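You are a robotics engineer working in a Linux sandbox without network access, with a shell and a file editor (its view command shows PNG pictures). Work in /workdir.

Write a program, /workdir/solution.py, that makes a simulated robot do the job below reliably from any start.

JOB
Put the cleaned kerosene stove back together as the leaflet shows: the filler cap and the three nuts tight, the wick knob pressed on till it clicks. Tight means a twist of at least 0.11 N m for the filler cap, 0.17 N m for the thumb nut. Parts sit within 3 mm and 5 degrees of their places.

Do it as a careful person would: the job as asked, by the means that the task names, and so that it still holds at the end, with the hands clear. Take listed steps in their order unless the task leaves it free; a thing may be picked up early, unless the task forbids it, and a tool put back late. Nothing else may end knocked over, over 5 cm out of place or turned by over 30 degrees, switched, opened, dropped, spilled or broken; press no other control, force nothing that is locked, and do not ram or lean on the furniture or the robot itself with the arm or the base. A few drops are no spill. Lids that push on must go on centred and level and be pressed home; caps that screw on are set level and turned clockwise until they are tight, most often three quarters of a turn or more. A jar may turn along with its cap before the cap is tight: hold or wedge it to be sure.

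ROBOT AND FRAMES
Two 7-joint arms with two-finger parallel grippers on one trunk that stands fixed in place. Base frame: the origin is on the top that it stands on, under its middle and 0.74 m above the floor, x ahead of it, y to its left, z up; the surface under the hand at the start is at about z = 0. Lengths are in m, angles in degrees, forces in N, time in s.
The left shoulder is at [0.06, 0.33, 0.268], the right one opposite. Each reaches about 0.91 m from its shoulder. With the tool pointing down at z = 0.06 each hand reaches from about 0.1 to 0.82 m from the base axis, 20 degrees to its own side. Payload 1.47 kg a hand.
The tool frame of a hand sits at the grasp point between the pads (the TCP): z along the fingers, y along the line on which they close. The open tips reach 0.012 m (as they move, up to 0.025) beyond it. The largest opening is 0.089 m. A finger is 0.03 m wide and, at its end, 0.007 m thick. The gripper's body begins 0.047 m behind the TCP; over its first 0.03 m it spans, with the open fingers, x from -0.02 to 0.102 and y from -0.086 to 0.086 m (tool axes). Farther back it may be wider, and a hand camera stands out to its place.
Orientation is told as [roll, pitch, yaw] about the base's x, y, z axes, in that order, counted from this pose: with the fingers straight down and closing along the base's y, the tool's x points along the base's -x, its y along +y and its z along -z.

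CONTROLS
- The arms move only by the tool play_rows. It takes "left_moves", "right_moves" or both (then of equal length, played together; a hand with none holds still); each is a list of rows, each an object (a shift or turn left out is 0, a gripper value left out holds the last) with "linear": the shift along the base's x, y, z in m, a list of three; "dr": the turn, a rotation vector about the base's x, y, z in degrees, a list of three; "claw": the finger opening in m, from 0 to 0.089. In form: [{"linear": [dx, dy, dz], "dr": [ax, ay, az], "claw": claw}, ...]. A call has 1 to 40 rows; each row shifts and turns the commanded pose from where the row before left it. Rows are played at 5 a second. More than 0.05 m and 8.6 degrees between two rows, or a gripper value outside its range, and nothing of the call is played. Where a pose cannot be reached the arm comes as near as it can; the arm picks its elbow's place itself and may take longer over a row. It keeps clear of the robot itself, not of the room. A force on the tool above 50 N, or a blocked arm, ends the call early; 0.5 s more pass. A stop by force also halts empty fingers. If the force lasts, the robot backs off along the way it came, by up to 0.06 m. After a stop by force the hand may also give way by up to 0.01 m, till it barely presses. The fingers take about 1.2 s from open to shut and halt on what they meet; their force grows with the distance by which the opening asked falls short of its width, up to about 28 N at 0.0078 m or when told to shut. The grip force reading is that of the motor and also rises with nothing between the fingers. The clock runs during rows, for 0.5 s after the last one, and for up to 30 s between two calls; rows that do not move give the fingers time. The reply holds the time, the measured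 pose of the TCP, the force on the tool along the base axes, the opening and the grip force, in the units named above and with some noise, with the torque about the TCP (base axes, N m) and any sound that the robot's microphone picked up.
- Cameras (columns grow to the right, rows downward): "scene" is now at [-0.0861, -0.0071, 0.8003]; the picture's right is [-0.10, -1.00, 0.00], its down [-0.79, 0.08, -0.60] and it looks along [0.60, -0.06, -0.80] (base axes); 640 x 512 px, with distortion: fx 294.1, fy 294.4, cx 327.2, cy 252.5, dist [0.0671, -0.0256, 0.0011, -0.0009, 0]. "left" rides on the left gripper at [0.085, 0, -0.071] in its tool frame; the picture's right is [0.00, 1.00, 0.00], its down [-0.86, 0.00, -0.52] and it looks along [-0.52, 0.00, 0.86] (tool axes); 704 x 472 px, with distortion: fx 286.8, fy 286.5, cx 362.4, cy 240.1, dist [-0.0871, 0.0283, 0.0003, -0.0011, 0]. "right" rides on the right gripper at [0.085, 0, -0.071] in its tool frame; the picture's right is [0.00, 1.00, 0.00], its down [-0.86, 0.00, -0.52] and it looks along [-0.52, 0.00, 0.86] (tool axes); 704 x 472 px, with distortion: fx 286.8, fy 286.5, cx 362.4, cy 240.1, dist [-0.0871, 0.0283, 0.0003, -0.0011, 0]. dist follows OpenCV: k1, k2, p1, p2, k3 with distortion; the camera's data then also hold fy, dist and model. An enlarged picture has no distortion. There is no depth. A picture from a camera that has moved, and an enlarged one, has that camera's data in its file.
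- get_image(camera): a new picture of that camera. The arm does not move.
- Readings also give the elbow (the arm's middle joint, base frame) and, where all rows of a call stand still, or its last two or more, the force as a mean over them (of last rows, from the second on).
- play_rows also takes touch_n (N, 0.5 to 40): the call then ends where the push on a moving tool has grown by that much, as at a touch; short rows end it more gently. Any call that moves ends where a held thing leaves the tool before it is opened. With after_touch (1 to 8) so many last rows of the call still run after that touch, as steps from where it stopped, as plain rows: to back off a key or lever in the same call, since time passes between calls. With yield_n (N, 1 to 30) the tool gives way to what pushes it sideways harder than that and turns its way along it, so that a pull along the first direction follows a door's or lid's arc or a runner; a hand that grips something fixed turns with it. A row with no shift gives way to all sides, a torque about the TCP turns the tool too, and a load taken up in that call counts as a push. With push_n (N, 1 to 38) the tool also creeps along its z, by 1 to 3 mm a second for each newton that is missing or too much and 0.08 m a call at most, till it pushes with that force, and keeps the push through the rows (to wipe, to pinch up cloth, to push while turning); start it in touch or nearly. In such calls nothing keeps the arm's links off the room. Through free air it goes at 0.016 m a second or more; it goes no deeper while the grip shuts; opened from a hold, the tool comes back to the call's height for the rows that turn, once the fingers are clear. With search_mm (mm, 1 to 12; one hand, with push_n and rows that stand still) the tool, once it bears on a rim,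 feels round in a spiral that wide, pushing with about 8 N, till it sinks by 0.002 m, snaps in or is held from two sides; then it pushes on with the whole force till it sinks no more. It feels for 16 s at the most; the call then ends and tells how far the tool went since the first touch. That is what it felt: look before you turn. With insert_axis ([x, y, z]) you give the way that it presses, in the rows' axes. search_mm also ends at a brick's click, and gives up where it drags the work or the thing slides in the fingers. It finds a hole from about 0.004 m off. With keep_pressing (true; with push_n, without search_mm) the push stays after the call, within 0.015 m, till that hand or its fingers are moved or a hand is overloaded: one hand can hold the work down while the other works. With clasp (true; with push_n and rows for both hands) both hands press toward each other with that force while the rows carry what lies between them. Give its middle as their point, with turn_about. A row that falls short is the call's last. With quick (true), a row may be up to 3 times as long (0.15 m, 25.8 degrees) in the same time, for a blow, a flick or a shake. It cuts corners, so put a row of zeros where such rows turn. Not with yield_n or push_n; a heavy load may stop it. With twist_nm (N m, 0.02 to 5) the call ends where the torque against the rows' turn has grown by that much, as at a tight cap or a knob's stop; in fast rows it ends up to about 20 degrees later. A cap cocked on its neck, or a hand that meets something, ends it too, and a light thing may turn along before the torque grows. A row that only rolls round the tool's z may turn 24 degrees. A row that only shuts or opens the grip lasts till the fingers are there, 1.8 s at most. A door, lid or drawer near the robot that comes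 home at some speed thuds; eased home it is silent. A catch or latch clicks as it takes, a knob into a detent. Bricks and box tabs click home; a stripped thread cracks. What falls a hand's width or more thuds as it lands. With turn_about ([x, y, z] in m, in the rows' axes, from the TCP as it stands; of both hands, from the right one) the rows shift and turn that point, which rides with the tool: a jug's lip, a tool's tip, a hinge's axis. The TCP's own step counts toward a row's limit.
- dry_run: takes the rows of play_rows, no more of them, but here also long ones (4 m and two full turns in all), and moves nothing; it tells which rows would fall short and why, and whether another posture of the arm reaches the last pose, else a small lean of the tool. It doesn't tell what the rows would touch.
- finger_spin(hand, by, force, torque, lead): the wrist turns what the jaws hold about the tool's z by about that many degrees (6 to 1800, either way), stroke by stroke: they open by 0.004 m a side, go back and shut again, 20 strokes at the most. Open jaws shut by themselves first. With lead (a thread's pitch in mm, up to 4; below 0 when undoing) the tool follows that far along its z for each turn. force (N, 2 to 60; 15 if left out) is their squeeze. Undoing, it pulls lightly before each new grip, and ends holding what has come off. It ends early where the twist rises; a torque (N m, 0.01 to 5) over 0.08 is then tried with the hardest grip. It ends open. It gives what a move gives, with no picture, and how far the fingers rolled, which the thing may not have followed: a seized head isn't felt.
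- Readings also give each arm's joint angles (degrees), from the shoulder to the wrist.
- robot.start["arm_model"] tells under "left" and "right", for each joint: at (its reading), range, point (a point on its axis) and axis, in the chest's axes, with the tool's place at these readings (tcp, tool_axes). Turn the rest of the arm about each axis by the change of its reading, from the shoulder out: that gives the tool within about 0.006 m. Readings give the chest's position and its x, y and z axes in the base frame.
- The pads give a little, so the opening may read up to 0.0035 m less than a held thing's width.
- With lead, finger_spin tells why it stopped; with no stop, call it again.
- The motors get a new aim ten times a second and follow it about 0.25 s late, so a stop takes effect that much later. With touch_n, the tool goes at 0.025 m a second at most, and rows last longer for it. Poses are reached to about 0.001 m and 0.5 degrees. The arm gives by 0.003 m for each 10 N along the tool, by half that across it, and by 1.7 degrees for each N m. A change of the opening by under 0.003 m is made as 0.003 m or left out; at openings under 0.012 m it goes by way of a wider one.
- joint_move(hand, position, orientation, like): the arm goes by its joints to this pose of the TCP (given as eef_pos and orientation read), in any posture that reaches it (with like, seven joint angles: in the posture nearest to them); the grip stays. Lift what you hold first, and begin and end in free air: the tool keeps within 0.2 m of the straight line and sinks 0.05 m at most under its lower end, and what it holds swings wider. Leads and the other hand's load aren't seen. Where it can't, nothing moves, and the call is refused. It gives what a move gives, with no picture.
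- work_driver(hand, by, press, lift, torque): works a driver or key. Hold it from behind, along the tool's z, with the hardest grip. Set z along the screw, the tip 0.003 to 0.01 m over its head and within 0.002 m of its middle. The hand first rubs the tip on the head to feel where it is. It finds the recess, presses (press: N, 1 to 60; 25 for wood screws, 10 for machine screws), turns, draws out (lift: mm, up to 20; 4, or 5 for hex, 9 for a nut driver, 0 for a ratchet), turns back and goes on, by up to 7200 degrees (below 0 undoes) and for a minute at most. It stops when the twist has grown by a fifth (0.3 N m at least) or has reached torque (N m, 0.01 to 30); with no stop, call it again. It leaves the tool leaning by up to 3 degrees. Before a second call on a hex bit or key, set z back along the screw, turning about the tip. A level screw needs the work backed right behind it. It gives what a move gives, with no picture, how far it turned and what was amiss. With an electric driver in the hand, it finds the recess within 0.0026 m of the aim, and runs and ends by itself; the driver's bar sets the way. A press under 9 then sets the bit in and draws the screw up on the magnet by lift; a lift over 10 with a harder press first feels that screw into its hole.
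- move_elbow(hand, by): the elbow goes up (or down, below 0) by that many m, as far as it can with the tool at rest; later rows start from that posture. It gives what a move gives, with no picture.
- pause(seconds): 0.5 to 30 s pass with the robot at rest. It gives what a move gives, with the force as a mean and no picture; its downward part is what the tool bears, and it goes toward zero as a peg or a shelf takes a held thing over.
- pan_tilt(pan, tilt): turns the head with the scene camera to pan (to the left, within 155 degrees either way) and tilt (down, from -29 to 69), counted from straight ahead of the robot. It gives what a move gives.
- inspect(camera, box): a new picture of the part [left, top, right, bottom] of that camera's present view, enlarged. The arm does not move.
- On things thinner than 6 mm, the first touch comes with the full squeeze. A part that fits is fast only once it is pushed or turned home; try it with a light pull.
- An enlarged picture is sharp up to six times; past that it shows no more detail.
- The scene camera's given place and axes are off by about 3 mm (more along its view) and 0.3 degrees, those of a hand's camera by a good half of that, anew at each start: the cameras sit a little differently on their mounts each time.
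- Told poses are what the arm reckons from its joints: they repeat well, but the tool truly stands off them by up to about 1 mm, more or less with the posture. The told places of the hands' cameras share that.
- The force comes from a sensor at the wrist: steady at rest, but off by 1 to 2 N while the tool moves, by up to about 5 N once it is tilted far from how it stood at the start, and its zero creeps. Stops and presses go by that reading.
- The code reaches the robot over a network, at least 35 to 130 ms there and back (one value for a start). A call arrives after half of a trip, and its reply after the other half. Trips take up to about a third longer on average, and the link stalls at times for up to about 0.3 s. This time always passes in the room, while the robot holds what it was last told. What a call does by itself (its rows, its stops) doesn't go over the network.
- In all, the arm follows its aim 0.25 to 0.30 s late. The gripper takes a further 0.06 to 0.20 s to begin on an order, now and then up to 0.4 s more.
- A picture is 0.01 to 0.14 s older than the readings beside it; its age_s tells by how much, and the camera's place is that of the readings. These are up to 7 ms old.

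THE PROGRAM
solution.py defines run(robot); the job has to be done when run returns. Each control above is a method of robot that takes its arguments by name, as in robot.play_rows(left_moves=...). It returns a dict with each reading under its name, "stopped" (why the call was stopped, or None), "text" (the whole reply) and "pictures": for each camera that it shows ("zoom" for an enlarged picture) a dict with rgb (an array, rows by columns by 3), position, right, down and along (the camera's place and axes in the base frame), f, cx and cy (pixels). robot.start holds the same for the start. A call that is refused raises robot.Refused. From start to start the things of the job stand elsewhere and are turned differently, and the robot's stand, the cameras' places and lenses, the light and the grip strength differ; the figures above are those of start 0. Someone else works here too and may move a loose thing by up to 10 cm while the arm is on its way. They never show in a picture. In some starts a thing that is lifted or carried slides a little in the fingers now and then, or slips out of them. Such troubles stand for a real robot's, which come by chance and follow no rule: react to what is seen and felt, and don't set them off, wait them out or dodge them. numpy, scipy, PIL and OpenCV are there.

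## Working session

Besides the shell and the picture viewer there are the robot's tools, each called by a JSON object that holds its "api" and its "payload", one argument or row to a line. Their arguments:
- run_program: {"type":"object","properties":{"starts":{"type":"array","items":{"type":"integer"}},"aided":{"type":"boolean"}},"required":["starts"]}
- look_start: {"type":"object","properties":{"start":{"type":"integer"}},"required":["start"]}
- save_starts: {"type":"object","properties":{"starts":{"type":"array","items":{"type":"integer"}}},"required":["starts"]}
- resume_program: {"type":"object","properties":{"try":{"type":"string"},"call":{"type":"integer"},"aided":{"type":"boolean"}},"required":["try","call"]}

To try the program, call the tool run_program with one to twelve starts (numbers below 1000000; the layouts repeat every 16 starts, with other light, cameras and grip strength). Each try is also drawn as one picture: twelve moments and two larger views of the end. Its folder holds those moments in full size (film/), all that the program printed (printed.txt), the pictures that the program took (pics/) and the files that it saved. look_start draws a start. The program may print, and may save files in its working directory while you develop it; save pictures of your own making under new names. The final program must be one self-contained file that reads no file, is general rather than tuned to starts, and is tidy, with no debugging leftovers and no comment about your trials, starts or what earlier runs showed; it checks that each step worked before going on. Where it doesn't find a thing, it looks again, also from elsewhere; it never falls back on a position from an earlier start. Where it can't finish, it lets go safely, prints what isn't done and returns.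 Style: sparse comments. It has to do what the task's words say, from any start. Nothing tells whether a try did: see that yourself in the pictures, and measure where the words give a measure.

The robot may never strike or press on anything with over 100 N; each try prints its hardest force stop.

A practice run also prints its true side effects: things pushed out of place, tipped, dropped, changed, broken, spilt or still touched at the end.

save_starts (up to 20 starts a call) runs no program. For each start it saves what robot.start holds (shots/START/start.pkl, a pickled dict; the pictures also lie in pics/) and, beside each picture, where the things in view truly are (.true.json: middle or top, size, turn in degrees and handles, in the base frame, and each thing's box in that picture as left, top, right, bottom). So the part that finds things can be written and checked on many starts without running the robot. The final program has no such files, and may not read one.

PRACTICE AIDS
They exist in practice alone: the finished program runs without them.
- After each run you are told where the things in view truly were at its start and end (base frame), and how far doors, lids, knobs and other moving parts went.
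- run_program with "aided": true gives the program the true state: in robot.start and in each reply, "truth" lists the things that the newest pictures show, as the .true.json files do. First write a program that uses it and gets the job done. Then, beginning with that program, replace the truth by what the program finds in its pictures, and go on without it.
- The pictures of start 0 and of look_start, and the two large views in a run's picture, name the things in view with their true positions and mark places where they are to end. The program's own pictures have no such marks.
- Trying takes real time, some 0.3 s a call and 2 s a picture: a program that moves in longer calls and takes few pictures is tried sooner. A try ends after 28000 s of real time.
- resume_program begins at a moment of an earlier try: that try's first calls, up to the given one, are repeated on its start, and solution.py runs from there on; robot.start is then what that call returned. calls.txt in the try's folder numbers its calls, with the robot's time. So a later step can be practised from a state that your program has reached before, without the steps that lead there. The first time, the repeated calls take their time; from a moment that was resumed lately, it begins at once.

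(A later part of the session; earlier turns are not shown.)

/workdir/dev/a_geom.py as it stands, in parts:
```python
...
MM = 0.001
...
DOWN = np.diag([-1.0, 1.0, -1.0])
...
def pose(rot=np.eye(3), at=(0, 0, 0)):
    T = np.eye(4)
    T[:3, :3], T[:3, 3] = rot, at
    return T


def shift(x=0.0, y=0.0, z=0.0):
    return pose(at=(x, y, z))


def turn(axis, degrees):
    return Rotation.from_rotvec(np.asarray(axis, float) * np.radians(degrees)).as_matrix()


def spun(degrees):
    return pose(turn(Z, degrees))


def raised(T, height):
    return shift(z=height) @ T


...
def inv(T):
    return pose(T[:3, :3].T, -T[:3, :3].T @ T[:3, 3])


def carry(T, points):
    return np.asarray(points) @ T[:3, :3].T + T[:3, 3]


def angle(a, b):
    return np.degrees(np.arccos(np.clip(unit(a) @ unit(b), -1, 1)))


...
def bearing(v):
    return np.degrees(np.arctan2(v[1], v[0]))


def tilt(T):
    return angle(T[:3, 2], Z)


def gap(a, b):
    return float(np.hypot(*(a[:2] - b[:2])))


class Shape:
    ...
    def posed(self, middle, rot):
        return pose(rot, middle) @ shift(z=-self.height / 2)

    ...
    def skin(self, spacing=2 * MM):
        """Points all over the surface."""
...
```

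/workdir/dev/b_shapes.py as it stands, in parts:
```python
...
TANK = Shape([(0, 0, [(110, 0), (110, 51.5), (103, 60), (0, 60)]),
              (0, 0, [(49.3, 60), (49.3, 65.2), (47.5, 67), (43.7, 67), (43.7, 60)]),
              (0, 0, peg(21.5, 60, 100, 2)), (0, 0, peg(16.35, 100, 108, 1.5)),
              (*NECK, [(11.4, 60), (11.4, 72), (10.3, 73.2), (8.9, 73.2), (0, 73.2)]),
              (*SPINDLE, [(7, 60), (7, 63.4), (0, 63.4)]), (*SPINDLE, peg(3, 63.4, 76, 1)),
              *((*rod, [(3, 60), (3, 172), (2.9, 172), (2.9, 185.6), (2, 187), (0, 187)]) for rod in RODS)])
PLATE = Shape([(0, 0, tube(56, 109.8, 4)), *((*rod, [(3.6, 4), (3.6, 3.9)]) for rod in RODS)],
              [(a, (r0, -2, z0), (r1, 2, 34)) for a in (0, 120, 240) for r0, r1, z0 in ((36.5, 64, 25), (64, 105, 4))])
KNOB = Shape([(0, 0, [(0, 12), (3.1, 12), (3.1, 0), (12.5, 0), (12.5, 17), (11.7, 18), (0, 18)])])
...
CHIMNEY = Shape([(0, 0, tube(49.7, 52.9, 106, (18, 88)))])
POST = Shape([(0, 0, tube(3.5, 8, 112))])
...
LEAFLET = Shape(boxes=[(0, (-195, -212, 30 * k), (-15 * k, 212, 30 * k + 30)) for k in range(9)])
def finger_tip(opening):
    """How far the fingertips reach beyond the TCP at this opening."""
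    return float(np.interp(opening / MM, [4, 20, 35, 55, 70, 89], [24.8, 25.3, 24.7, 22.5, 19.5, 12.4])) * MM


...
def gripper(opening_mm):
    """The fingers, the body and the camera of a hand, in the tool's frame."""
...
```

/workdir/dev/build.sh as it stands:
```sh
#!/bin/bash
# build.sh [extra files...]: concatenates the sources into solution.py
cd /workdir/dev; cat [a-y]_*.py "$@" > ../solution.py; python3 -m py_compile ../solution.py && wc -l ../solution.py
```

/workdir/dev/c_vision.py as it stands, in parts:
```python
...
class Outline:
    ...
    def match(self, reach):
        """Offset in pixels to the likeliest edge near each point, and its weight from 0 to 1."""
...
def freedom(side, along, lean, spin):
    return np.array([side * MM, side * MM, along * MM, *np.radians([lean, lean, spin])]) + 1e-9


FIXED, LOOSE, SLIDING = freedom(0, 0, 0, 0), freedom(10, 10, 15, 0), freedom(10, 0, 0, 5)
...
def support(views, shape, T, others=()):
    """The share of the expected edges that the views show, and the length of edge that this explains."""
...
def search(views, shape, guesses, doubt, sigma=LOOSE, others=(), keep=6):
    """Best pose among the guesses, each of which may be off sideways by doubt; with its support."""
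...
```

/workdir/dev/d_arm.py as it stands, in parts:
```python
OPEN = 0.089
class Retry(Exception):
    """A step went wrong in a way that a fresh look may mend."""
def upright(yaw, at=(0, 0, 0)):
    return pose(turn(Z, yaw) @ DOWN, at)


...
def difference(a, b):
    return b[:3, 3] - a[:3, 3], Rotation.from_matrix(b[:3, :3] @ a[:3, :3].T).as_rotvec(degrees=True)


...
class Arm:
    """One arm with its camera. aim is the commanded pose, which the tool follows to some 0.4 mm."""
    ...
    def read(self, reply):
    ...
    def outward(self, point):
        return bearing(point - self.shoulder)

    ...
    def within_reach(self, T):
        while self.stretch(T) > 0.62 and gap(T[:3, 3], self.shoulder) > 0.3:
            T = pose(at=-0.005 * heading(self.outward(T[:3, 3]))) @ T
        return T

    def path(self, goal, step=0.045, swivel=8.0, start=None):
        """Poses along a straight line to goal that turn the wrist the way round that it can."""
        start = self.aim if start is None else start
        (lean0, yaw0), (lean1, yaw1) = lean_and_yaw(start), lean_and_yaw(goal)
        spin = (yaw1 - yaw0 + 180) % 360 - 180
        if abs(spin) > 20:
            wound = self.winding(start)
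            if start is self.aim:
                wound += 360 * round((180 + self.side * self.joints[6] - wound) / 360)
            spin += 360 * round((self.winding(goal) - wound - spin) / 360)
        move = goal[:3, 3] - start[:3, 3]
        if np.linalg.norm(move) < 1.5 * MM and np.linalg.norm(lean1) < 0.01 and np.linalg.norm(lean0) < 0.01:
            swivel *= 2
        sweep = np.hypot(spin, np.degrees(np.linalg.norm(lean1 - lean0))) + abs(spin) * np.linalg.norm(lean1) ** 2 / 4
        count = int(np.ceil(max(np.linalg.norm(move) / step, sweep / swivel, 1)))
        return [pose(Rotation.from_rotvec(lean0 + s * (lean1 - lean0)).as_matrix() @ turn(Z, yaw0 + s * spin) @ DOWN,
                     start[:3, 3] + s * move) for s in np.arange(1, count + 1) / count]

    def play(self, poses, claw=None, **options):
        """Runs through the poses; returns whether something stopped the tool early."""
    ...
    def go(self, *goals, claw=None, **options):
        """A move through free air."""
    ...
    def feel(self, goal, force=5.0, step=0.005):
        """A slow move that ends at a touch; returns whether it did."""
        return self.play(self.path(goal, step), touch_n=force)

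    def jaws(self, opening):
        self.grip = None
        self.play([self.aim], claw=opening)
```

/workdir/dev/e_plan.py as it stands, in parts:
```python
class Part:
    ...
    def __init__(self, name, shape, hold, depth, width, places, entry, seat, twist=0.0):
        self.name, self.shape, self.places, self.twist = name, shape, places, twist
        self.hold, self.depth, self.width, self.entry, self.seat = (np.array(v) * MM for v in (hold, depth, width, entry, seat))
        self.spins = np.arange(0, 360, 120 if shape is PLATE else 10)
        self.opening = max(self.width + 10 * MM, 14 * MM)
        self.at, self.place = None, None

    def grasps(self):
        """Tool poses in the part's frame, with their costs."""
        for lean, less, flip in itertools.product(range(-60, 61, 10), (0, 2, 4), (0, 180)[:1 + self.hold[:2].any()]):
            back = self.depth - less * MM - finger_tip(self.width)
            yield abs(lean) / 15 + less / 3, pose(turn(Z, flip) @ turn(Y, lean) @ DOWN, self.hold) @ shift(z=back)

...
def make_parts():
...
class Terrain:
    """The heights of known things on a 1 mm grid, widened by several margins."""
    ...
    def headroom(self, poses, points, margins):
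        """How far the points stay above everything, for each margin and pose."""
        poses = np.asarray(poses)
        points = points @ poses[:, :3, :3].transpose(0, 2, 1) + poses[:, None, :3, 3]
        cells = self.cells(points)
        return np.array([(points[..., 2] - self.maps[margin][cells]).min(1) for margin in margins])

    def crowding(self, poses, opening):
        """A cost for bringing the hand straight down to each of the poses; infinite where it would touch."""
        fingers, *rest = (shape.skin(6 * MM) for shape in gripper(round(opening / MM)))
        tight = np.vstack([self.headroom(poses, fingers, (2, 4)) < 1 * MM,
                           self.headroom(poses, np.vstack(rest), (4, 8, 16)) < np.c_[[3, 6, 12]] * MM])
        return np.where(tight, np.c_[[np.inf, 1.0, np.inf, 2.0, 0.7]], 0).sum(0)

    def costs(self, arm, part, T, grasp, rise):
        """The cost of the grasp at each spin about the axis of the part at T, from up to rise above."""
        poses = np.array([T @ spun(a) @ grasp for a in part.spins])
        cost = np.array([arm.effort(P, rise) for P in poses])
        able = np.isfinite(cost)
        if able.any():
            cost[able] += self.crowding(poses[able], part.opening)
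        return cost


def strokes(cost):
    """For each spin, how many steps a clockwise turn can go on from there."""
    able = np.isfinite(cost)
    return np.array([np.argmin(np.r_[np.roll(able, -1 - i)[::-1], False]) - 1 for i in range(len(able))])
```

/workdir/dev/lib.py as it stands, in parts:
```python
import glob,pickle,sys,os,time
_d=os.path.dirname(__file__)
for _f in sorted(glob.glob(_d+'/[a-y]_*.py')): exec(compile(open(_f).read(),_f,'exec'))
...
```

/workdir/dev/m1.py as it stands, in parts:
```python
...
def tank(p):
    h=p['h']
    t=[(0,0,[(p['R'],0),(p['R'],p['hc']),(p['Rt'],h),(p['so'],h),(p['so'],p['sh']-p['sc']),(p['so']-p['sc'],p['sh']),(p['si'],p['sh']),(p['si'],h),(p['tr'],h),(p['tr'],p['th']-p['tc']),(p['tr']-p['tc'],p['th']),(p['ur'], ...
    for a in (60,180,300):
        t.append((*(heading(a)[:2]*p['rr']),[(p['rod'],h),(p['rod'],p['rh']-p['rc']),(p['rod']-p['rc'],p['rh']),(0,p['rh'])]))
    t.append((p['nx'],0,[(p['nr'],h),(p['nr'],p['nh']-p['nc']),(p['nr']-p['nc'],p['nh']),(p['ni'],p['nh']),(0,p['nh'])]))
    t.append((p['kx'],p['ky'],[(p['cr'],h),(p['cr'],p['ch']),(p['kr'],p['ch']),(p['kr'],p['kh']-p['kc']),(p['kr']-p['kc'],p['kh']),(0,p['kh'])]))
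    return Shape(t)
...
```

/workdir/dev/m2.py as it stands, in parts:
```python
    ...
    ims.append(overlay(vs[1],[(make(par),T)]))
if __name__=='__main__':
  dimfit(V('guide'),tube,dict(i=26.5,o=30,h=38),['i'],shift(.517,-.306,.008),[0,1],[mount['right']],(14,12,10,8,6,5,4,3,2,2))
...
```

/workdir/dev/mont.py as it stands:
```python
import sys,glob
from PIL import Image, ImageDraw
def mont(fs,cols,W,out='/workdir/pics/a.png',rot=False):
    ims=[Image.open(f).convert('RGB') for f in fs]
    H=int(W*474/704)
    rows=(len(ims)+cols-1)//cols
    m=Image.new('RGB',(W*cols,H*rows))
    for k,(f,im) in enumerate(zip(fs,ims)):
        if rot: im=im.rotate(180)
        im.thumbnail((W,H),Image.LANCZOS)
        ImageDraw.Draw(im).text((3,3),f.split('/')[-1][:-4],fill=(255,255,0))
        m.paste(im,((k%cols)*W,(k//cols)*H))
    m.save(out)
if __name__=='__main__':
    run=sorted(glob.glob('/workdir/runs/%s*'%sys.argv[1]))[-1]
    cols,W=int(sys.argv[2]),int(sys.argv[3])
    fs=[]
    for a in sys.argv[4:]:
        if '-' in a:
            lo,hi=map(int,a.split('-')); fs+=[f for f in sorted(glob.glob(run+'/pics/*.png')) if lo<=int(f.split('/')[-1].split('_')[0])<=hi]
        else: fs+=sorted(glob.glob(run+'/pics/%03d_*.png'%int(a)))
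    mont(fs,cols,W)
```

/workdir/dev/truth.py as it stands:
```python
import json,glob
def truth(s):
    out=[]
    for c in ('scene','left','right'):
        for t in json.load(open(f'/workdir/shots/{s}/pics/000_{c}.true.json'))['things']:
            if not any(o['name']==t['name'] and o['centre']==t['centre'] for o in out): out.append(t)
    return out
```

```bash
cd /workdir/dev; cat > g_job.py <<'E'


class Job(Scene):
    """Moves the parts."""

    def plan(self, part, goals):
        """The cheapest arm and grasp that take the part from where it lies to one of the goals."""
        terrain, best = self.terrain(), (np.inf,)
        rise = part.shape.size + 0.06
        for (cost, grasp), arm in itertools.product(sorted(part.grasps(), key=lambda g: g[0]), self.arms):
            if cost >= best[0]:
                break
            picks = terrain.costs(arm, part, part.at, grasp, rise)
            cost += picks.min() + 10 * max(-arm.side * part.at[1, 3], 0)
            if cost < best[0]:
                cost += min(self.placing(terrain, arm, part, goal, grasp)[0] for goal in goals)
            if cost < best[0]:
                best = cost, arm, spun(part.spins[picks.argmin()]) @ grasp
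        return best[1:]

    def placing(self, terrain, arm, part, goal, grasp):
        """Cost and pose of the part for the best spin at which to set it down at goal."""
        cost = terrain.costs(arm, part, goal, grasp, ABOVE - goal[2, 3])
        if part.twist and gap(goal[:3, 3], self.tank[:3, 3]) < TANK.radius:
            steps = strokes(cost)
            cost = np.where(steps >= 5, cost + 30 / np.maximum(steps, 1), np.inf)
        return cost.min(), goal @ spun(part.spins[cost.argmin()])

    def pick(self, part, arm, grasp):
        """Takes the part; returns the tool's pose in the part's frame."""
        top = carry(part.at, part.shape.points)[:, 2].max()
        rise = top + 0.03 - carry(part.at @ grasp, Z * finger_tip(part.opening))[2]
        self.travel(arm, raised(part.at @ grasp, rise), claw=part.opening)
        self.confirm(part, arm)
        tool = part.at @ grasp
        arm.go(raised(tool, rise - 0.015))
        if arm.feel(tool, 4, 0.004):
            short = arm.aim[2, 3] - tool[2, 3]
            arm.play([raised(arm.aim, 1 * MM)])
            if short > 0.5 * part.depth + 2 * MM:
                raise Retry("the fingers met something beside it")
        arm.jaws(0)
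        if not -5 * MM < arm.opening - part.width < 2 * MM:
            raise Retry("the fingers did not close on it")
        grasp, arm.grip, part.at = inv(part.at) @ arm.pose, arm.opening, None
        grasp = grasp @ shift(y=-(inv(grasp) @ np.r_[part.hold, 1])[1] * -1)
        if arm.feel(raised(arm.aim, 0.04), 20):
            raise Retry("it caught on something")
        return grasp

    def hover(self, part, arm, grasp, place, height):
        """Brings the held part exactly over its place in the tank's frame, by sight; returns the grasp as seen."""
        for _ in range(4):
            grasp = self.sight(part, arm, grasp, carry(self.tank @ place, Z * (part.entry - part.seat)))
            tool = raised(self.tank @ place, height - part.seat) @ grasp
            move, spin = difference(arm.pose, tool)
            arm.play(arm.path(tool, 0.01, 3))
            if np.linalg.norm(move[:2]) < 1.5 * MM and np.linalg.norm(spin) < 1.2:
                break
        return grasp

    def lower(self, part, arm, tool):
        """Lowers the held part to its seat, easing off side loads; returns how far short it stayed."""
        rest = arm.weigh()
        entry = raised(tool, part.entry - part.seat)
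        for goal, step in ((raised(entry, -4 * MM), 0.002), (raised(tool, 4 * MM), 0.004), (raised(tool, -2 * MM), 0.002)):
            if goal[2, 3] < arm.aim[2, 3]:
                touched = arm.feel(goal, 5, step)
                print('   load', arm.weigh() - rest, arm.torque)
                if touched:
                    break
        return arm.pose[2, 3] - tool[2, 3]

    def let_go(self, part, arm):
        arm.jaws(part.opening)

    def fit(self, part):
        places = [shift(*(xy * MM), part.seat) for xy in part.places]
        places = [P for P in places if not any(o.shape is part.shape and o.place is not None and gap(o.place[:3, 3], P[:3, 3]) < 0.01 for o in self.parts)]
        arm, grasp = self.plan(part, [self.tank @ P for P in places])
        self.stand_by(arm.other)
        grasp = self.pick(part, arm, grasp)
        terrain = self.terrain()
        _, seat = min((self.placing(terrain, arm, part, self.tank @ P, grasp) for P in places), key=lambda item: item[0])
        place = inv(self.tank) @ seat
        self.travel(arm, raised(seat, ABOVE - part.seat) @ grasp, load=(part.shape, inv(grasp)))
        grasp = self.hover(part, arm, grasp, place, ABOVE)
        if part.entry + 0.04 < ABOVE:
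            arm.feel(raised(self.tank @ place, part.entry + 0.015 - part.seat) @ grasp)
            grasp = self.hover(part, arm, grasp, place, part.entry + 0.015)
        short = self.lower(part, arm, self.tank @ place @ grasp)
        print('   short', short)
        self.finish(part, arm, place, grasp)

    def finish(self, part, arm, place, grasp):
        self.let_go(part, arm)
        arm.go(raised(self.tank @ place, ABOVE - part.seat + (part.shape.height if part.shape is not POST else 0) / 2) @ grasp)
        part.place = place
        self.examine(part, arm)
E
cat > f_scene.py <<'E'


ABOVE = TANK.height + 0.018
SAFE = 0.33


class Scene:
    """Knows where everything is, and moves the hands about between it."""

    def __init__(self, robot):
        self.arms = left, right = Arm(robot, "left"), Arm(robot, "right")
        left.other, right.other = right, left
        self.parts, self.tank, self.leaflet = make_parts(), None, None

    def where(self, part):
        return part.at if part.place is None else self.tank @ part.place

    def things(self, but=None):
        known = [(TANK, self.tank), *((part.shape, self.where(part)) for part in self.parts if part is not but)]
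        return [(shape, T) for shape, T in known if T is not None]

    def near(self, point, but=None):
        """What may hide something at the point."""
        return [(shape, T) for shape, T in self.things(but) if gap(T[:3, 3], point) < shape.radius + 0.2]

    def terrain(self):
        return Terrain([*self.things(), (LEAFLET, self.leaflet)])

    def travel(self, arm, goal, claw=None, load=None):
        """Up, across and down to goal, no higher than it takes to stay well clear."""
        terrain = self.terrain()
        points = [shape.skin(10 * MM) for shape in gripper(round(max(arm.opening, claw or 0) / MM))]
        points = np.vstack(points + ([carry(load[1], load[0].skin(6 * MM))] if load else []))
        for height in np.arange(min(arm.aim[2, 3], goal[2, 3]), 0.45, 0.015):
            a, b = (T if T[2, 3] >= height else arm.within_reach(raised(T, height - T[2, 3])) for T in (arm.aim, goal))
            if terrain.headroom([a, *arm.path(b, 0.015, 6, a)], points, [16]).min() > 0.014:
                break
        if a is not arm.aim:
            arm.go(a)
        arm.go(*([b] if b is goal else [b, goal]), claw=claw)

    def stand_by(self, arm):
        """Takes an idle hand aside, to where its camera sees the stove."""
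        at = np.array([0.42, 0.48 * arm.side, SAFE])
        goal = pose(turn(Z, bearing(self.tank[:3, 3] - at)) @ turn(Y, -35) @ DOWN, at)
        if gap(arm.aim[:3, 3], at) > 0.01:
            self.travel(arm, goal, claw=OPEN)

    def calibrate(self, arm, guess):
        """Finds the tank, and how the arm's camera sits, from three sides."""
        views, centre = [], guess[:3, 3]
        for winding in (90, 180, 270)[::1 if arm.winding(arm.aim) < 180 else -1]:
            arm.go(arm.within_reach(upright(arm.outward(centre) + winding, centre + 0.25 * Z)), claw=OPEN)
            views.append(arm.look(centre + 0.09 * Z, 0.13))
        self.tank = polish(views, TANK, guess, SLIDING, levels=(40, 70, 120), sway=freedom(4, 4, 0.4, 0.4))
        print('calib', arm.name, arm.mount * 1e3, support(views, TANK, self.tank)[0], self.tank[:3, 3], bearing(self.tank[:3, 0]))

    def confirm(self, part, arm):
        """Checks from close by that the part still lies where it was seen, and refines its pose."""
        middle = part.shape.middle(part.at)
        views, others = [a.look(middle, 1.4 * part.shape.size + 0.005) for a in (arm, arm.other)], self.near(middle, part)
        T = polish(views[:1], part.shape, part.at, freedom(3, 2, 5, 5 * (part.shape is PLATE)), others)
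        if support(views[:1], part.shape, T, others)[0] < 0.3:
            raise Retry("it is no longer there")
        part.at = T

    def sight(self, part, arm, grasp, target):
        """Measures the tank and the held part from two sides; returns the tool's pose in the part's frame."""
        held = arm.pose @ inv(grasp)
        points = np.vstack([carry(held, part.shape.points), target])
        centre = (points.min(0) + points.max(0)) / 2
        half = np.linalg.norm(points - centre, axis=1).max()
        own, side = arm.look(centre, 1.1 * half + 0.01), arm.other.look(centre, half + 0.04)
        stove = self.near(target)
        others = [*stove[1:], (part.shape, held)]
        self.tank = polish([own], TANK, self.tank, freedom(2, 0, 0, 1), others, levels=(150,))
        side.mount = side.mount.copy()
        polish([side], TANK, self.tank, FIXED, others, levels=(150,), sway=freedom(3, 0, 0, 0))
        held = polish([own, side], part.shape, held, freedom(4, 4, 6, 4 * (part.shape is PLATE)), stove)
        return inv(held) @ arm.pose

    def examine(self, part, arm):
        """Whether the part sits in its place, as seen from two sides."""
        seat = self.where(part)
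        middle = part.shape.middle(seat)
        views, others = [a.look(middle, 1.2 * part.shape.size + 0.02) for a in (arm, arm.other)], self.near(middle, part)
        T = polish(views, part.shape, seat, freedom(3, 6, 5, 0), others)
        print('   examine', (inv(seat) @ T)[:3, 3] * 1e3, round(tilt(T), 1), support(views, part.shape, T, others)[0])
E
python3 - <<'E'
s=open('/workdir/dev/d_arm.py').read()
s=s.replace('''    def jaws(self, opening):''','''    def weigh(self):
        """The force on the tool at rest."""
        self.play([self.aim] * 3)
        return self.force

    def jaws(self, opening):''')
s=s.replace('''            wound = self.winding(start)
            if start is self.aim:''','''            wound = self.winding(start)
            if np.allclose(start[:3, :3], self.aim[:3, :3]):''')
open('/workdir/dev/d_arm.py','w').write(s)
s=open('/workdir/dev/g_job.py').read()
s=s.replace("        grasp = grasp @ shift(y=-(inv(grasp) @ np.r_[part.hold, 1])[1] * -1)\n","        grasp = grasp @ shift(y=carry(inv(grasp), part.hold)[1])\n")
open('/workdir/dev/g_job.py','w').write(s)
E
cat > zdev.py <<'E'


import pickle, traceback
np.set_printoptions(precision=3, suppress=True, linewidth=200)
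LOG = dict(n=0, views=[])


def spy(robot):
    class R:
        start, Refused = robot.start, robot.Refused
        def __getattr__(self, name):
            def call(**k):
                r = getattr(robot, name)(**k)
                LOG['n'] += 1
                LOG['last'] = r
                if name != 'inspect':
                    for h in ('left', 'right'):
                        if h + '_moves' in k or k.get('hand') == h:
                            opts = {a: b for a, b in k.items() if not a.endswith('_moves')}
                            extra = [l for l in r['text'].split('\n') if not re.match(r'(left|right|time_s|chest|head|truth)', l) and l.strip()]
                            print(f"  #{LOG['n']} {h[0]} n{len(k.get(h + '_moves', []))}", opts or '', (np.array(r[h + '_eef_pos']) * 1e3).round(1).tolist(), r[h + '_orientation'], 'F', r[h + '_wrist_force'], 'T', r[h + '_torque'],
                                  'w', r[h + '_gripper_width'], r[h + '_finger_force'], r['stopped'] or '', ' | '.join(extra)[:300])
                return r
            return call
    return R()


_look = Arm.look
def look(self, *a):
    v = _look(self, *a)
    LOG['views'].append(dict(n=LOG['n'], arm=self.name, told=v.told, mount=v.mount.copy(), poses=[(x.pose, x.opening) for x in (self, self.other)]))
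    v.n = LOG['n']
    return v
Arm.look = look

NAMES = {id(v): k for k, v in list(globals().items()) if isinstance(v, Shape)}
_polish = polish
def noisy(views, shape, T, sigma=LOOSE, others=(), levels=(30, 70), sway=FIXED):
    m = views[0].mount.copy()
    R = _polish(views, shape, T, sigma, others, levels, sway)
    print('    fit', NAMES[id(shape)], [getattr(v, 'n', 0) for v in views], 'd', (R[:3, 3] - T[:3, 3]) * 1e3, 'r', difference(T, R)[1], 'sway', (views[0].mount - m)[:3] * 1e3,
          'sup', [round(support([v], shape, R, others)[0], 2) for v in views])
    LOG.setdefault('fits', []).append((NAMES[id(shape)], [(v.n, v.mount.copy()) for v in views], T, R, [(NAMES[id(s)], P) for s, P in others]))
    return R


def dump():
    pickle.dump({k: LOG.get(k) for k in ('views', 'fits')}, open('log.pkl', 'wb'))
E
cat > zaid.py <<'E'


def survey_aided(job, robot):
    truth = {}
    def note(r):
        for t in r.get('truth') or []:
            truth[(t['name'], tuple(np.round(t['centre'], 2)))] = t
    note(robot.start)
    for arm in job.arms:
        arm.go(upright(180 - 90 * arm.side, (0.5, 0.45 * arm.side, SAFE)))
    t = [t for t in truth.values() if 'tank' in t['name']][0]
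    job.tank = pose(turn(Z, t['yaw'] - 90), (*t['centre'][:2], 0))
    L = [t for t in truth.values() if 'leaflet' in t['name']]
    job.leaflet = pose(turn(Z, L[0]['yaw'] - 90), (*L[0]['centre'][:2], 0)) @ shift(x=0.097) if L else shift(0.34, 0, 0)
    for arm in job.arms:
        s = arm.side
        job.calibrate(arm, job.tank)
        views = []
        for y, yaw in ((0.215, 180 - 90 * s), (0.435, 180 + 90 * s)):
            arm.go(upright(yaw, (0.53, y * s, SAFE)))
            views.append(arm.look(np.array([0.53, 0.32 * s, 0.02]), 0.24))
            note(LOG['last'])
        used = []
        for part in job.parts:
            for t in truth.values():
                if part.name.split()[-2:] == t['name'].split()[-len(part.name.split()[-2:]):] and t['centre'][1] * s > 0 and part.at is None and not any(t is u for u in used):
                    used.append(t)
                    c = np.array(t['centre'])
                    zoom = arm.look(c, 1.5 * part.shape.size)
                    if part.shape is PLATE:
                        rots = [turn(Z, a) for a in range(0, 120, 6)]
                    else:
                        rots = [turn(Z, a) @ turn(Y, t['tilt']) for a in range(0, 360, 15 if t['tilt'] > 2 else 360)]
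                    T, share = search([views[0], zoom], part.shape, [part.shape.posed(c, r) for r in rots], 0.004, freedom(10, 10, 15, 10 * (part.shape is PLATE)), keep=3)
                    if part.shape is not PLATE:
                        T = part.shape.posed(part.shape.middle(T), turn(Z, bearing(T[:3, 2])) @ turn(Y, tilt(T)))
                    part.at = T
                    print(part.name, (part.shape.middle(T) - c) * 1e3, round(tilt(T), 1), t['tilt'], round(share, 2))
        job.stand_by(arm)


def run(robot):
    global polish
    robot = spy(robot)
    job = Job(robot)
    try:
        survey_aided(job, robot)
        polish = noisy
        for k in STEPS:
            print('==', k, job.parts[k].name)
            job.fit(job.parts[k])
    except Exception:
        print(traceback.format_exc())
    dump()
E
cat > offline.py <<'E'
exec(open('/workdir/dev/lib.py').read().replace("__file__","'/workdir/dev/lib.py'"))
from truth import truth
class Fake:
    def __init__(s,n): s.start=pickle.load(open(f'/workdir/shots/{n}/start.pkl','rb'))
def setup(n,seed=0):
    rng=np.random.default_rng(seed)
    job=Job(Fake(n)); tr=truth(n)
    t=[t for t in tr if 'tank' in t['name']][0]
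    job.tank=pose(turn(Z,t['yaw']-90),(*t['centre'][:2],0))
    L=[t for t in tr if 'leaflet' in t['name']]
    job.leaflet=pose(turn(Z,L[0]['yaw']-90),(*L[0]['centre'][:2],0))@shift(x=0.097) if L else shift(0.34,0,0)
    used=[]
    for p in job.parts:
        for t in tr:
            if p.name in t['name'] and p.at is None and not any(t is u for u in used):
                used.append(t)
                p.at=p.shape.posed(np.array(t['centre']),turn(Z,rng.uniform(0,360))@turn(Y,t['tilt']))
    return job
if __name__=='__main__':
  for n in range(16):
    job=setup(n); out=[]; t0=time.time()
    for p in job.parts:
        places=[shift(*(xy*MM),p.seat) for xy in p.places]
        places=[P for P in places if not any(o.shape is p.shape and o.place is not None and gap(o.place[:3,3],P[:3,3])<0.01 for o in job.parts)]
        if p.at is None: out.append('?'); p.place=places[0]; continue
        r=job.plan(p,[job.tank@P for P in places])
        if not r: out.append(f'{p.name[-5:]}:NONE(t{tilt(p.at):.0f})'); p.place=places[0]; p.at=None; continue
        arm,g=r; tl=angle((p.at@g)[:3,2],-Z); p.at=None
        ter=job.terrain()
        c,seat=min((job.placing(ter,arm,p,job.tank@P,g) for P in places),key=lambda i:i[0])
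        p.place=inv(job.tank)@seat
        out.append(f'{p.name[-4:]}:{arm.name[0]}{tl:.0f}/{angle(g[:3,2],-Z):.0f}')
    print(n,' '.join(out),f'{time.time()-t0:.0f}s')
E
python3 offline.py
```

```text
0 knob:l0/0  cap:l21/0 ring:r16/0 uide:r0/0  tube:NONE(t87) tube:r0/0 imney:NONE(t8) post:r0/0 post:r0/0 post:r0/0 late:l0/0  nut:l21/20  nut:l17/0  nut:l0/0 7s
1 knob:l0/0  cap:l22/0 ring:r0/0 uide:r0/0 tube:r0/0 tube:r0/0 imney:NONE(t6) post:r0/0 post:r0/0 post:r10/10 late:l0/0  nut:l9/40  nut:l0/0  nut:l11/30 7s
2 knob:l0/0  cap:l0/0 ring:r12/0 uide:r0/0 tube:r0/0 tube:r11/0 imney:NONE(t8) post:r0/0 post:r0/0 post:r20/20 late:l0/0  nut:l0/0  nut:l19/20  nut:l0/0 7s
3 knob:l0/0  cap:l0/0 ring:r17/0 uide:r0/0  tube:NONE(t87) tube:r0/0 imney:NONE(t6) post:r0/0 post:r0/0 post:r10/10 late:l5/0  nut:l9/30  nut:l0/0  nut:l0/0 7s
4 knob:l0/0  cap:l19/0 ring:r0/0 uide:r0/0 tube:r0/0 tube:r0/0 imney:NONE(t0) post:r0/0 post:r0/0 post:r10/10 late:l0/0  nut:l0/0  nut:l0/0  nut:l0/0 6s
5 knob:l0/0  cap:r0/0 ring:r0/0 uide:r9/0 tube:r0/0 tube:r0/0 imney:NONE(t7) post:r0/0 post:r0/0 post:r0/0 late:l5/0  nut:l0/0  nut:l0/0  nut:r10/10 7s
6 knob:l10/10  cap:l0/0 ring:r0/0 uide:r0/0 tube:r0/0 tube:r0/0 imney:NONE(t0) post:r0/0 post:r10/10 post:r20/20 late:l0/0  nut:l0/0  nut:l0/0  nut:l20/20 7s
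7 knob:l0/0  cap:l0/0 ring:r0/0 uide:r0/0 tube:r0/0 tube:r0/0 imney:NONE(t0) post:r0/0 post:r0/0 post:r10/10 late:l8/0  nut:l11/30  nut:l0/0  nut:l0/0 6s
8 knob:l0/0  cap:l0/0 ring:r10/10 uide:r0/0 tube:r2/0 tube:r0/0 imney:NONE(t0) post:r0/0 post:r0/0 post:r10/10 late:l0/0  nut:l0/0  nut:l0/0  nut:l31/20 8s
9 knob:l0/0  cap:l0/0 ring:r0/0 uide:r13/0 tube:r0/0 tube:r0/0 imney:NONE(t6) post:r0/0 post:r10/10 post:r10/10 late:l0/0  nut:l0/0  nut:l0/0  nut:l0/0 7s
10 knob:l0/0  cap:l0/0 ring:r0/0 uide:r0/0 tube:r0/0 tube:r0/0 imney:NONE(t0) post:r0/0 post:r0/0 post:r10/10 late:l4/0  nut:l10/10  nut:l20/30  nut:l14/30 7s
11 knob:l22/10  cap:l21/0 ring:r10/10 uide:r0/0 tube:r10/10 tube:r10/10 imney:NONE(t7) post:r0/0 post:r10/10 post:r30/30 late:l0/0  nut:l0/0  nut:l16/0  nut:l4/20 9s
12 knob:l36/50 r cap:NONE(t22) ring:r0/0 uide:r0/0 tube:r0/0 tube:r3/10 imney:NONE(t6) post:r0/0 post:r10/10 post:r10/10 late:l0/0  nut:l0/0 b nut:NONE(t39)  nut:l30/30 8s
13 knob:l0/0  cap:l0/0 ring:r0/0 uide:r0/0 tube:r0/0 tube:r0/0 imney:NONE(t8) post:r0/0 post:r0/0 post:r0/0 late:l0/0  nut:l0/0  nut:r4/20  nut:l21/20 7s
14 knob:l0/0  cap:l0/0 ring:r13/0 uide:r0/0 tube:r0/0 tube:r0/0 imney:NONE(t0) post:r0/0 post:r0/0 post:r10/10 late:l5/0  nut:l12/30  nut:l10/10  nut:l20/20 8s
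15 knob:l0/0  cap:l21/0 ring:r16/0 uide:r0/0 tube:r37/50 tube:r0/0 imney:NONE(t0) post:r0/0 post:r0/0 post:r0/0 late:l0/0  nut:l15/0  nut:l0/0  nut:l0/0 7s
```

```bash
cd /workdir/dev; python3 - <<'E'
s=open('e_plan.py').read()
s=s.replace("        self.opening = max(self.width + 10 * MM, 14 * MM)\n","        self.opening, self.release = self.width + 10 * MM, self.width + (4 if shape is CHIMNEY else 9) * MM\n")
s=s.replace("def costs(self, arm, part, T, grasp, rise):","def costs(self, arm, part, T, grasp, opening, rise):").replace("self.crowding(poses[able], part.opening)","self.crowding(poses[able], opening)")
open('e_plan.py','w').write(s)
s=open('g_job.py').read()
s=s.replace("part.at, grasp, rise)","part.at, grasp, part.opening, rise)").replace("goal, grasp, ABOVE - goal[2, 3])","goal, grasp, part.release, ABOVE - goal[2, 3])")
s=s.replace('''        arm.jaws(part.opening)
''','''        arm.jaws(part.release)
''')
s=s.replace('''        self.let_go(part, arm)
        arm.go(''','''        if part.shape is KNOB:
            self.press(part, arm)
        if part.twist:
            self.screw(part, arm, place, grasp)
        self.let_go(part, arm)
        arm.go(''')
s=s.replace('''        arm.go(raised(self.tank @ place, ABOVE - part.seat + (part.shape.height if part.shape is not POST else 0) / 2) @ grasp)
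''','''        arm.go(raised(arm.aim, max(ABOVE - part.seat - part.hold[2] + part.depth, 0.05)))
''')
s+='''
    def press(self, part, arm):
        for k in range(14):
            arm.play([raised(arm.aim, -1 * MM), raised(arm.aim, -2 * MM)])
            if 'click' in arm.said or arm.force[2] > 36:
                break
        arm.play([raised(arm.aim, 0.3 * MM * arm.force[2])])

    def screw(self, part, arm, place, grasp):
        terrain, seat = self.terrain(), self.tank @ place
        for stroke in range(16):
            T = arm.aim @ inv(grasp)
            steps = strokes(terrain.costs(arm, part, T, grasp, part.release, 0))[0]
            print('   stroke', steps, (inv(seat) @ T)[:3, 3] * 1e3)
            done = 0
            while done < steps * 10:
                span = min(steps * 10 - done, 40 if stroke < 2 else 300)
                T = arm.aim @ inv(grasp)
                if arm.play([T @ spun(-a) @ grasp for a in np.arange(5, span + 1, 5)], push_n=4, twist_nm=part.twist):
                    arm.weigh()
                    return
                done += span
            arm.play([raised(arm.aim, 1 * MM)])
            arm.jaws(part.release)
            T = arm.aim @ inv(grasp)
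            arm.go(T @ spun(steps * 10) @ grasp)
            arm.jaws(0)
'''
open('g_job.py','w').write(s)
E
echo "
STEPS = range(12)" > zsteps.py; ./build.sh zdev.py zaid.py zsteps.py
```

```text
992 ../solution.py
```

{"api": "run_program", "payload": {
  "starts": [4],
  "aided": true
}}

```text
start 4: the program ran to its end; ended at 97 s after 85 calls; force stops 0; side effects: none; picture: runs/010_start4/film.png
truly, at the start (base frame, m): kerosene stove tank middle [0.509, 0.071, 0.094], turned 81.0 degrees; wick ring middle [0.636, -0.334, 0.031], turned 41.0 degrees; wick guide middle [0.582, -0.116, 0.027], turned 93.0 degrees; inner flame tube middle [0.566, -0.211, 0.043], turned 93.0 degrees; outer flame tube middle [0.454, -0.12, 0.042], turned 110.0 degrees; stove chimney middle [0.47, -0.345, 0.061], turned 162.0 degrees; stove top plate middle [0.493, 0.421, 0.035], turned 83.0 degrees; spacer post middle [0.654, -0.262, 0.064], turned 93.0 degrees; spacer post middle [0.65, -0.192, 0.064], turned 93.0 degrees; spacer post middle [0.646, -0.122, 0.064], turned 93.0 degrees; filler cap middle [0.494, 0.274, 0.013], turned -140.0 degrees; wick knob middle [0.676, 0.523, 0.017], turned 109.0 degrees; thumb nut middle [0.649, 0.282, 0.015], turned -110.0 degrees; thumb nut middle [0.658, 0.407, 0.015], turned -155.0 degrees; thumb nut middle [0.65, 0.458, 0.015], turned 83.0 degrees; stove leaflet middle [0.216, 0.024, 0.133], turned 84.0 degrees
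truly, at the end (base frame, m): kerosene stove tank middle [0.509, 0.071, 0.094], turned 81.0 degrees; wick ring middle [0.636, -0.334, 0.031], turned 41.0 degrees; wick guide middle [0.582, -0.116, 0.027], turned 93.0 degrees; inner flame tube middle [0.566, -0.211, 0.043], turned 93.0 degrees; outer flame tube middle [0.454, -0.12, 0.042], turned 110.0 degrees; stove chimney middle [0.47, -0.345, 0.061], turned 162.0 degrees; stove top plate middle [0.493, 0.421, 0.035], turned 83.0 degrees; spacer post middle [0.654, -0.262, 0.064], turned 93.0 degrees; spacer post middle [0.65, -0.192, 0.064], turned 93.0 degrees; spacer post middle [0.646, -0.122, 0.064], turned 93.0 degrees; filler cap middle [0.494, 0.274, 0.013], turned -140.0 degrees; wick knob middle [0.478, 0.149, 0.075], turned 31.0 degrees; thumb nut middle [0.649, 0.282, 0.015], turned -110.0 degrees; thumb nut middle [0.658, 0.407, 0.015], turned -155.0 degrees; thumb nut middle [0.65, 0.458, 0.015], turned 83.0 degrees; stove leaflet middle [0.216, 0.024, 0.133], turned 84.0 degrees
  -0.05 -0.01]
   short 0.010857925970224572
  #69 l n2  [478.9, 144.7, 104.4] [0.1, -4.4, 111.2] F [-2.1, 2.3, 4.7] T [-0.04, -0.02, 0.0] w 0.026 27.9  
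  #70 l n2  [478.9, 144.7, 104.3] [0.0, -4.5, 111.3] F [-3.9, 3.6, 9.4] T [0.02, 0.01, 0.01] w 0.026 28.0  
  #71 l n2  [479.6, 145.6, 98.4] [0.0, -4.2, 111.3] F [0.8, 2.2, 0.2] T [-0.11, -0.05, 0.01] w 0.026 27.8  
  #72 l n2  [479.6, 145.6, 98.4] [0.0, -4.2, 111.2] F [-1.0, 3.3, 4.9] T [-0.08, 0.01, 0.01] w 0.026 27.8  
  #73 l n2  [479.7, 145.6, 98.4] [0.1, -4.3, 111.2] F [-2.7, 4.8, 9.8] T [-0.04, 0.08, 0.01] w 0.026 27.4  
  #74 l n2  [479.7, 145.5, 98.4] [0.1, -4.3, 111.2] F [-4.4, 6.4, 14.6] T [-0.01, 0.11, 0.01] w 0.026 27.7  
  #75 l n2  [479.7, 145.5, 98.3] [0.0, -4.5, 111.2] F [-5.9, 7.8, 19.3] T [0.07, 0.16, 0.0] w 0.026 27.7  
  #76 l n2  [479.6, 144.9, 92.9] [0.0, -4.3, 111.2] F [-2.7, 4.7, 7.8] T [-0.14, -0.04, 0.01] w 0.026 27.1  
  #77 l n2  [479.6, 144.9, 92.8] [0.0, -4.4, 111.2] F [-4.8, 6.8, 14.5] T [-0.07, 0.05, 0.01] w 0.0256 27.3  
  #78 l n2  [479.7, 144.6, 92.5] [0.0, -4.4, 111.1] F [-6.0, 7.6, 18.3] T [-0.02, 0.07, 0.01] w 0.0256 28.2  
  #79 l n2  [479.9, 144.4, 91.7] [-0.1, -4.4, 111.2] F [-4.2, 6.2, 20.2] T [-0.01, 0.08, 0.01] w 0.0256 27.9  
  #80 l n2  [479.9, 144.2, 91.2] [-0.2, -4.4, 111.1] F [-5.0, 7.1, 23.4] T [0.1, 0.14, 0.01] w 0.0256 28.1  
  #81 l n2  [480.3, 143.8, 89.0] [-0.2, -4.4, 111.1] F [-4.6, 5.7, 22.1] T [0.14, 0.02, 0.0] w 0.0256 28.1  
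  #82 l n2  [480.4, 143.7, 88.7] [-0.2, -4.5, 111.1] F [-6.5, 7.5, 26.1] T [0.22, 0.09, 0.01] w 0.0256 28.1  
  #83 l n1  [480.3, 143.7, 88.9] [-0.1, -4.3, 111.1] F [-1.2, 2.7, 10.9] T [0.05, -0.01, 0.0] w 0.0256 28.4  
  #84 l n1  [480.0, 143.7, 89.0] [0.1, -4.3, 111.2] F [-0.5, 0.5, 0.2] T [-0.07, -0.08, 0.0] w 0.0336 0.1  
  #85 l n4  [478.6, 144.8, 221.7] [-0.3, -4.2, 111.2] F [-0.2, 0.3, 0.1] T [-0.04, -0.04, 0.01] w 0.0336 0.0  
Traceback (most recent call last):
  File "solution.py", line 987, in run
    job.fit(job.parts[k])
    ~~~~~~~^^^^^^^^^^^^^^
  File "solution.py", line 851, in fit
    self.finish(part, arm, place, grasp)
    ~~~~~~~~~~~^^^^^^^^^^^^^^^^^^^^^^^^^
  File "solution.py", line 859, in finish
    arm.go(raised(arm.aim, max(ABOVE - part.seat - part.hold[2] + part.depth, 0.05)))
    ~~~~~~^^^^^^^^^^^^^^^^^^^^^^^^^^^^^^^^^^^^^^^^^^^^^^^^^^^^^^^^^^^^^^^^^^^^^^^^^^^
  File "solution.py", line 576, in go
    raise Retry("the hand fell short of its goal")
<run_path>.Retry: the hand fell short of its goal
```

```bash
cd /workdir; grep -v '^  #\([0-9]\|[1-4][0-9]\) ' runs/010_start4/printed.txt | cut -c1-220 | head -52; python3 dev/mont.py 010 3 600 55-70
```

```text
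calib left [ 2.275  0.068  0.365 -0.603 -0.32  -1.022] 0.7070063150035899 [ 0.508  0.07  -0.   ] -8.552541831626128
wick knob [ 0.38   1.565 -1.345] 1.4 0 0.66
filler cap [-0.996 -0.029 -0.768] 18.1 19 0.69
top plate [-0.521  0.202  0.435] 0.1 0 0.76
thumb nut [-0.327  0.576 -0.022] 0.8 0 0.79
thumb nut [ 0.455  0.549 -0.206] 0.5 0 0.82
thumb nut [0.072 0.649 0.295] 1.7 0 0.77
calib right [-0.367  0.389  1.146  1.262  1.077  2.469] 0.6801134307723808 [0.507 0.071 0.   ] -8.737728686351826
wick ring [-0.859  0.12  -0.646] 0.8 0 0.7
wick guide [-2.13   0.092 -0.991] 0.1 0 0.69
inner flame tube [-1.77  -0.145 -3.873] 0.4 0 0.74
outer flame tube [-1.849  0.303 -0.196] 0.3 0 0.81
chimney [-1.69   0.404  0.281] 0.5 0 0.72
spacer post [-2.907  1.555  0.008] 1.8 0 0.58
spacer post [-1.545  0.301 -0.195] 0.1 0 0.77
spacer post [-1.16   0.271 -0.444] 0.1 0 0.66
== 0 wick knob
    fit KNOB [40] d [-0.228 -0.978  2.042] r [-0.392  0.297  0.001] sway [-0. -0.  0.] sup [np.float64(0.41)]
    fit TANK [47] d [ 1.023 -0.123  0.   ] r [-0.     0.     0.074] sway [ 0. -0.  0.] sup [np.float64(0.65)]
    fit TANK [48] d [ 0.  0. -0.] r [ 0.  0. -0.] sway [-1.054 -0.307 -0.   ] sup [np.float64(0.75)]
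    fit KNOB [47, 48] d [-0.383 -0.524 -0.012] r [-2.382 -0.764  0.007] sway [0. 0. 0.] sup [np.float64(0.7), np.float64(0.68)]
    fit TANK [50] d [-0.12 -0.69  0.  ] r [-0.     0.    -0.064] sway [-0. -0.  0.] sup [np.float64(0.7)]
    fit TANK [51] d [ 0.  0. -0.] r [0. 0. 0.] sway [-1.108 -0.618 -0.   ] sup [np.float64(0.74)]
    fit KNOB [50, 51] d [-0.355  0.071 -0.215] r [0.519 0.128 0.   ] sway [ 0. -0.  0.] sup [np.float64(0.71), np.float64(0.7)]
  #52 l n1  [478.3, 147.0, 234.1] [0.1, -1.9, 111.2] F [-0.4, 0.4, -0.2] T [-0.07, -0.07, 0.0] w 0.026 27.5  
  #53 l n23 {'touch_n': 5.0} [478.2, 147.5, 119.1] [-0.3, -1.8, 111.3] F [-0.3, 0.1, 0.1] T [-0.01, -0.05, 0.0] w 0.026 28.2  
    fit TANK [54] d [ 0.001 -0.35  -0.   ] r [-0.     0.    -0.049] sway [-0.  0. -0.] sup [np.float64(0.17)]
    fit TANK [55] d [ 0.  0. -0.] r [-0.  0.  0.] sway [-1.083 -0.635 -0.   ] sup [np.float64(0.71)]
    fit KNOB [54, 55] d [ 0.005  0.116 -0.019] r [-1.618 -0.899  0.004] sway [0. 0. 0.] sup [np.float64(0.48), np.float64(0.61)]
  #56 l n1  [479.4, 146.0, 119.9] [0.3, -3.8, 111.3] F [-0.1, 0.2, 0.3] T [-0.04, -0.03, 0.0] w 0.026 28.1  
    fit TANK [57] d [ 0.152 -0.431 -0.   ] r [-0.     0.    -0.122] sway [-0.  0. -0.] sup [np.float64(0.22)]
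    fit TANK [58] d [ 0.  0. -0.] r [-0.  0.  0.] sway [-1.423 -0.799 -0.   ] sup [np.float64(0.71)]
    fit KNOB [57, 58] d [ 0.398 -1.517  1.476] r [-0.321  1.38   0.031] sway [0. 0. 0.] sup [np.float64(0.69), np.float64(0.34)]
  #59 l n1  [478.8, 146.9, 117.5] [-1.1, -3.3, 111.4] F [-0.3, 0.2, 0.0] T [-0.03, -0.05, 0.0] w 0.026 27.7  
    fit TANK [60] d [ 0.03  -0.005  0.   ] r [ 0.   -0.    0.07] sway [ 0. -0.  0.] sup [np.float64(0.23)]
    fit TANK [61] d [ 0.  0. -0.] r [-0.  0.  0.] sway [-1.431 -0.77  -0.   ] sup [np.float64(0.7)]
    fit KNOB [60, 61] d [-0.104  1.386 -1.045] r [ 2.106 -0.764 -0.001] sway [0. 0. 0.] sup [np.float64(0.49), np.float64(0.51)]
  #62 l n1  [478.4, 146.2, 119.3] [0.1, -1.7, 111.1] F [-0.3, 0.6, 0.1] T [-0.09, -0.05, 0.0] w 0.026 28.2  
    fit TANK [63] d [-0.01   0.008 -0.   ] r [-0.    -0.     0.069] sway [-0.  0. -0.] sup [np.float64(0.21)]
    fit TANK [64] d [ 0.  0. -0.] r [-0.  0.  0.] sway [-1.438 -0.665 -0.   ] sup [np.float64(0.71)]
    fit KNOB [63, 64] d [-0.21   0.113 -0.727] r [-2.317 -0.542  0.009] sway [0. 0. 0.] sup [np.float64(0.52), np.float64(0.57)]
  #65 l n1  [479.1, 145.9, 119.9] [0.1, -4.3, 111.3] F [0.1, 0.7, 0.2] T [-0.12, 0.01, 0.01] w 0.026 27.8  
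  #66 l n3  [478.9, 145.6, 119.9] [0.1, -4.2, 111.2] F [0.1, 0.6, 0.2] T [-0.1, 0.0, 0.01] w 0.026 27.6  
  #67 l n10 {'touch_n': 5} [478.7, 144.9, 104.3] [0.1, -4.3, 111.2] F [-0.8, 1.2, 0.3] T [-0.07, -0.07, -0.01] w 0.026 28.4 stopped in row 10 (left hand): the force on the tool changed by as much as was asked; the comman
  #68 l n3  [478.8, 144.8, 104.4] [0.1, -4.3, 111.2] F [-0.6, 1.2, 0.1] T [-0.1, -0.05, -0.01] w 0.026 27.4  
   load [-0.7  0.6 -0.1] [-0.1  -0.05 -0.01]
   short 0.010857925970224572
  #69 l n2  [478.9, 144.7, 104.4] [0.1, -4.4, 111.2] F [-2.1, 2.3, 4.7] T [-0.04, -0.02, 0.0] w 0.026 27.9  
  #70 l n2  [478.9, 144.7, 104.3] [0.0, -4.5, 111.3] F [-3.9, 3.6, 9.4] T [0.02, 0.01, 0.01] w 0.026 28.0  
  #71 l n2  [479.6, 145.6, 98.4] [0.0, -4.2, 111.3] F [0.8, 2.2, 0.2] T [-0.11, -0.05, 0.01] w 0.026 27.8  
  #72 l n2  [479.6, 145.6, 98.4] [0.0, -4.2, 111.2] F [-1.0, 3.3, 4.9] T [-0.08, 0.01, 0.01] w 0.026 27.8  
  #73 l n2  [479.7, 145.6, 98.4] [0.1, -4.3, 111.2] F [-2.7, 4.8, 9.8] T [-0.04, 0.08, 0.01] w 0.026 27.4  
```

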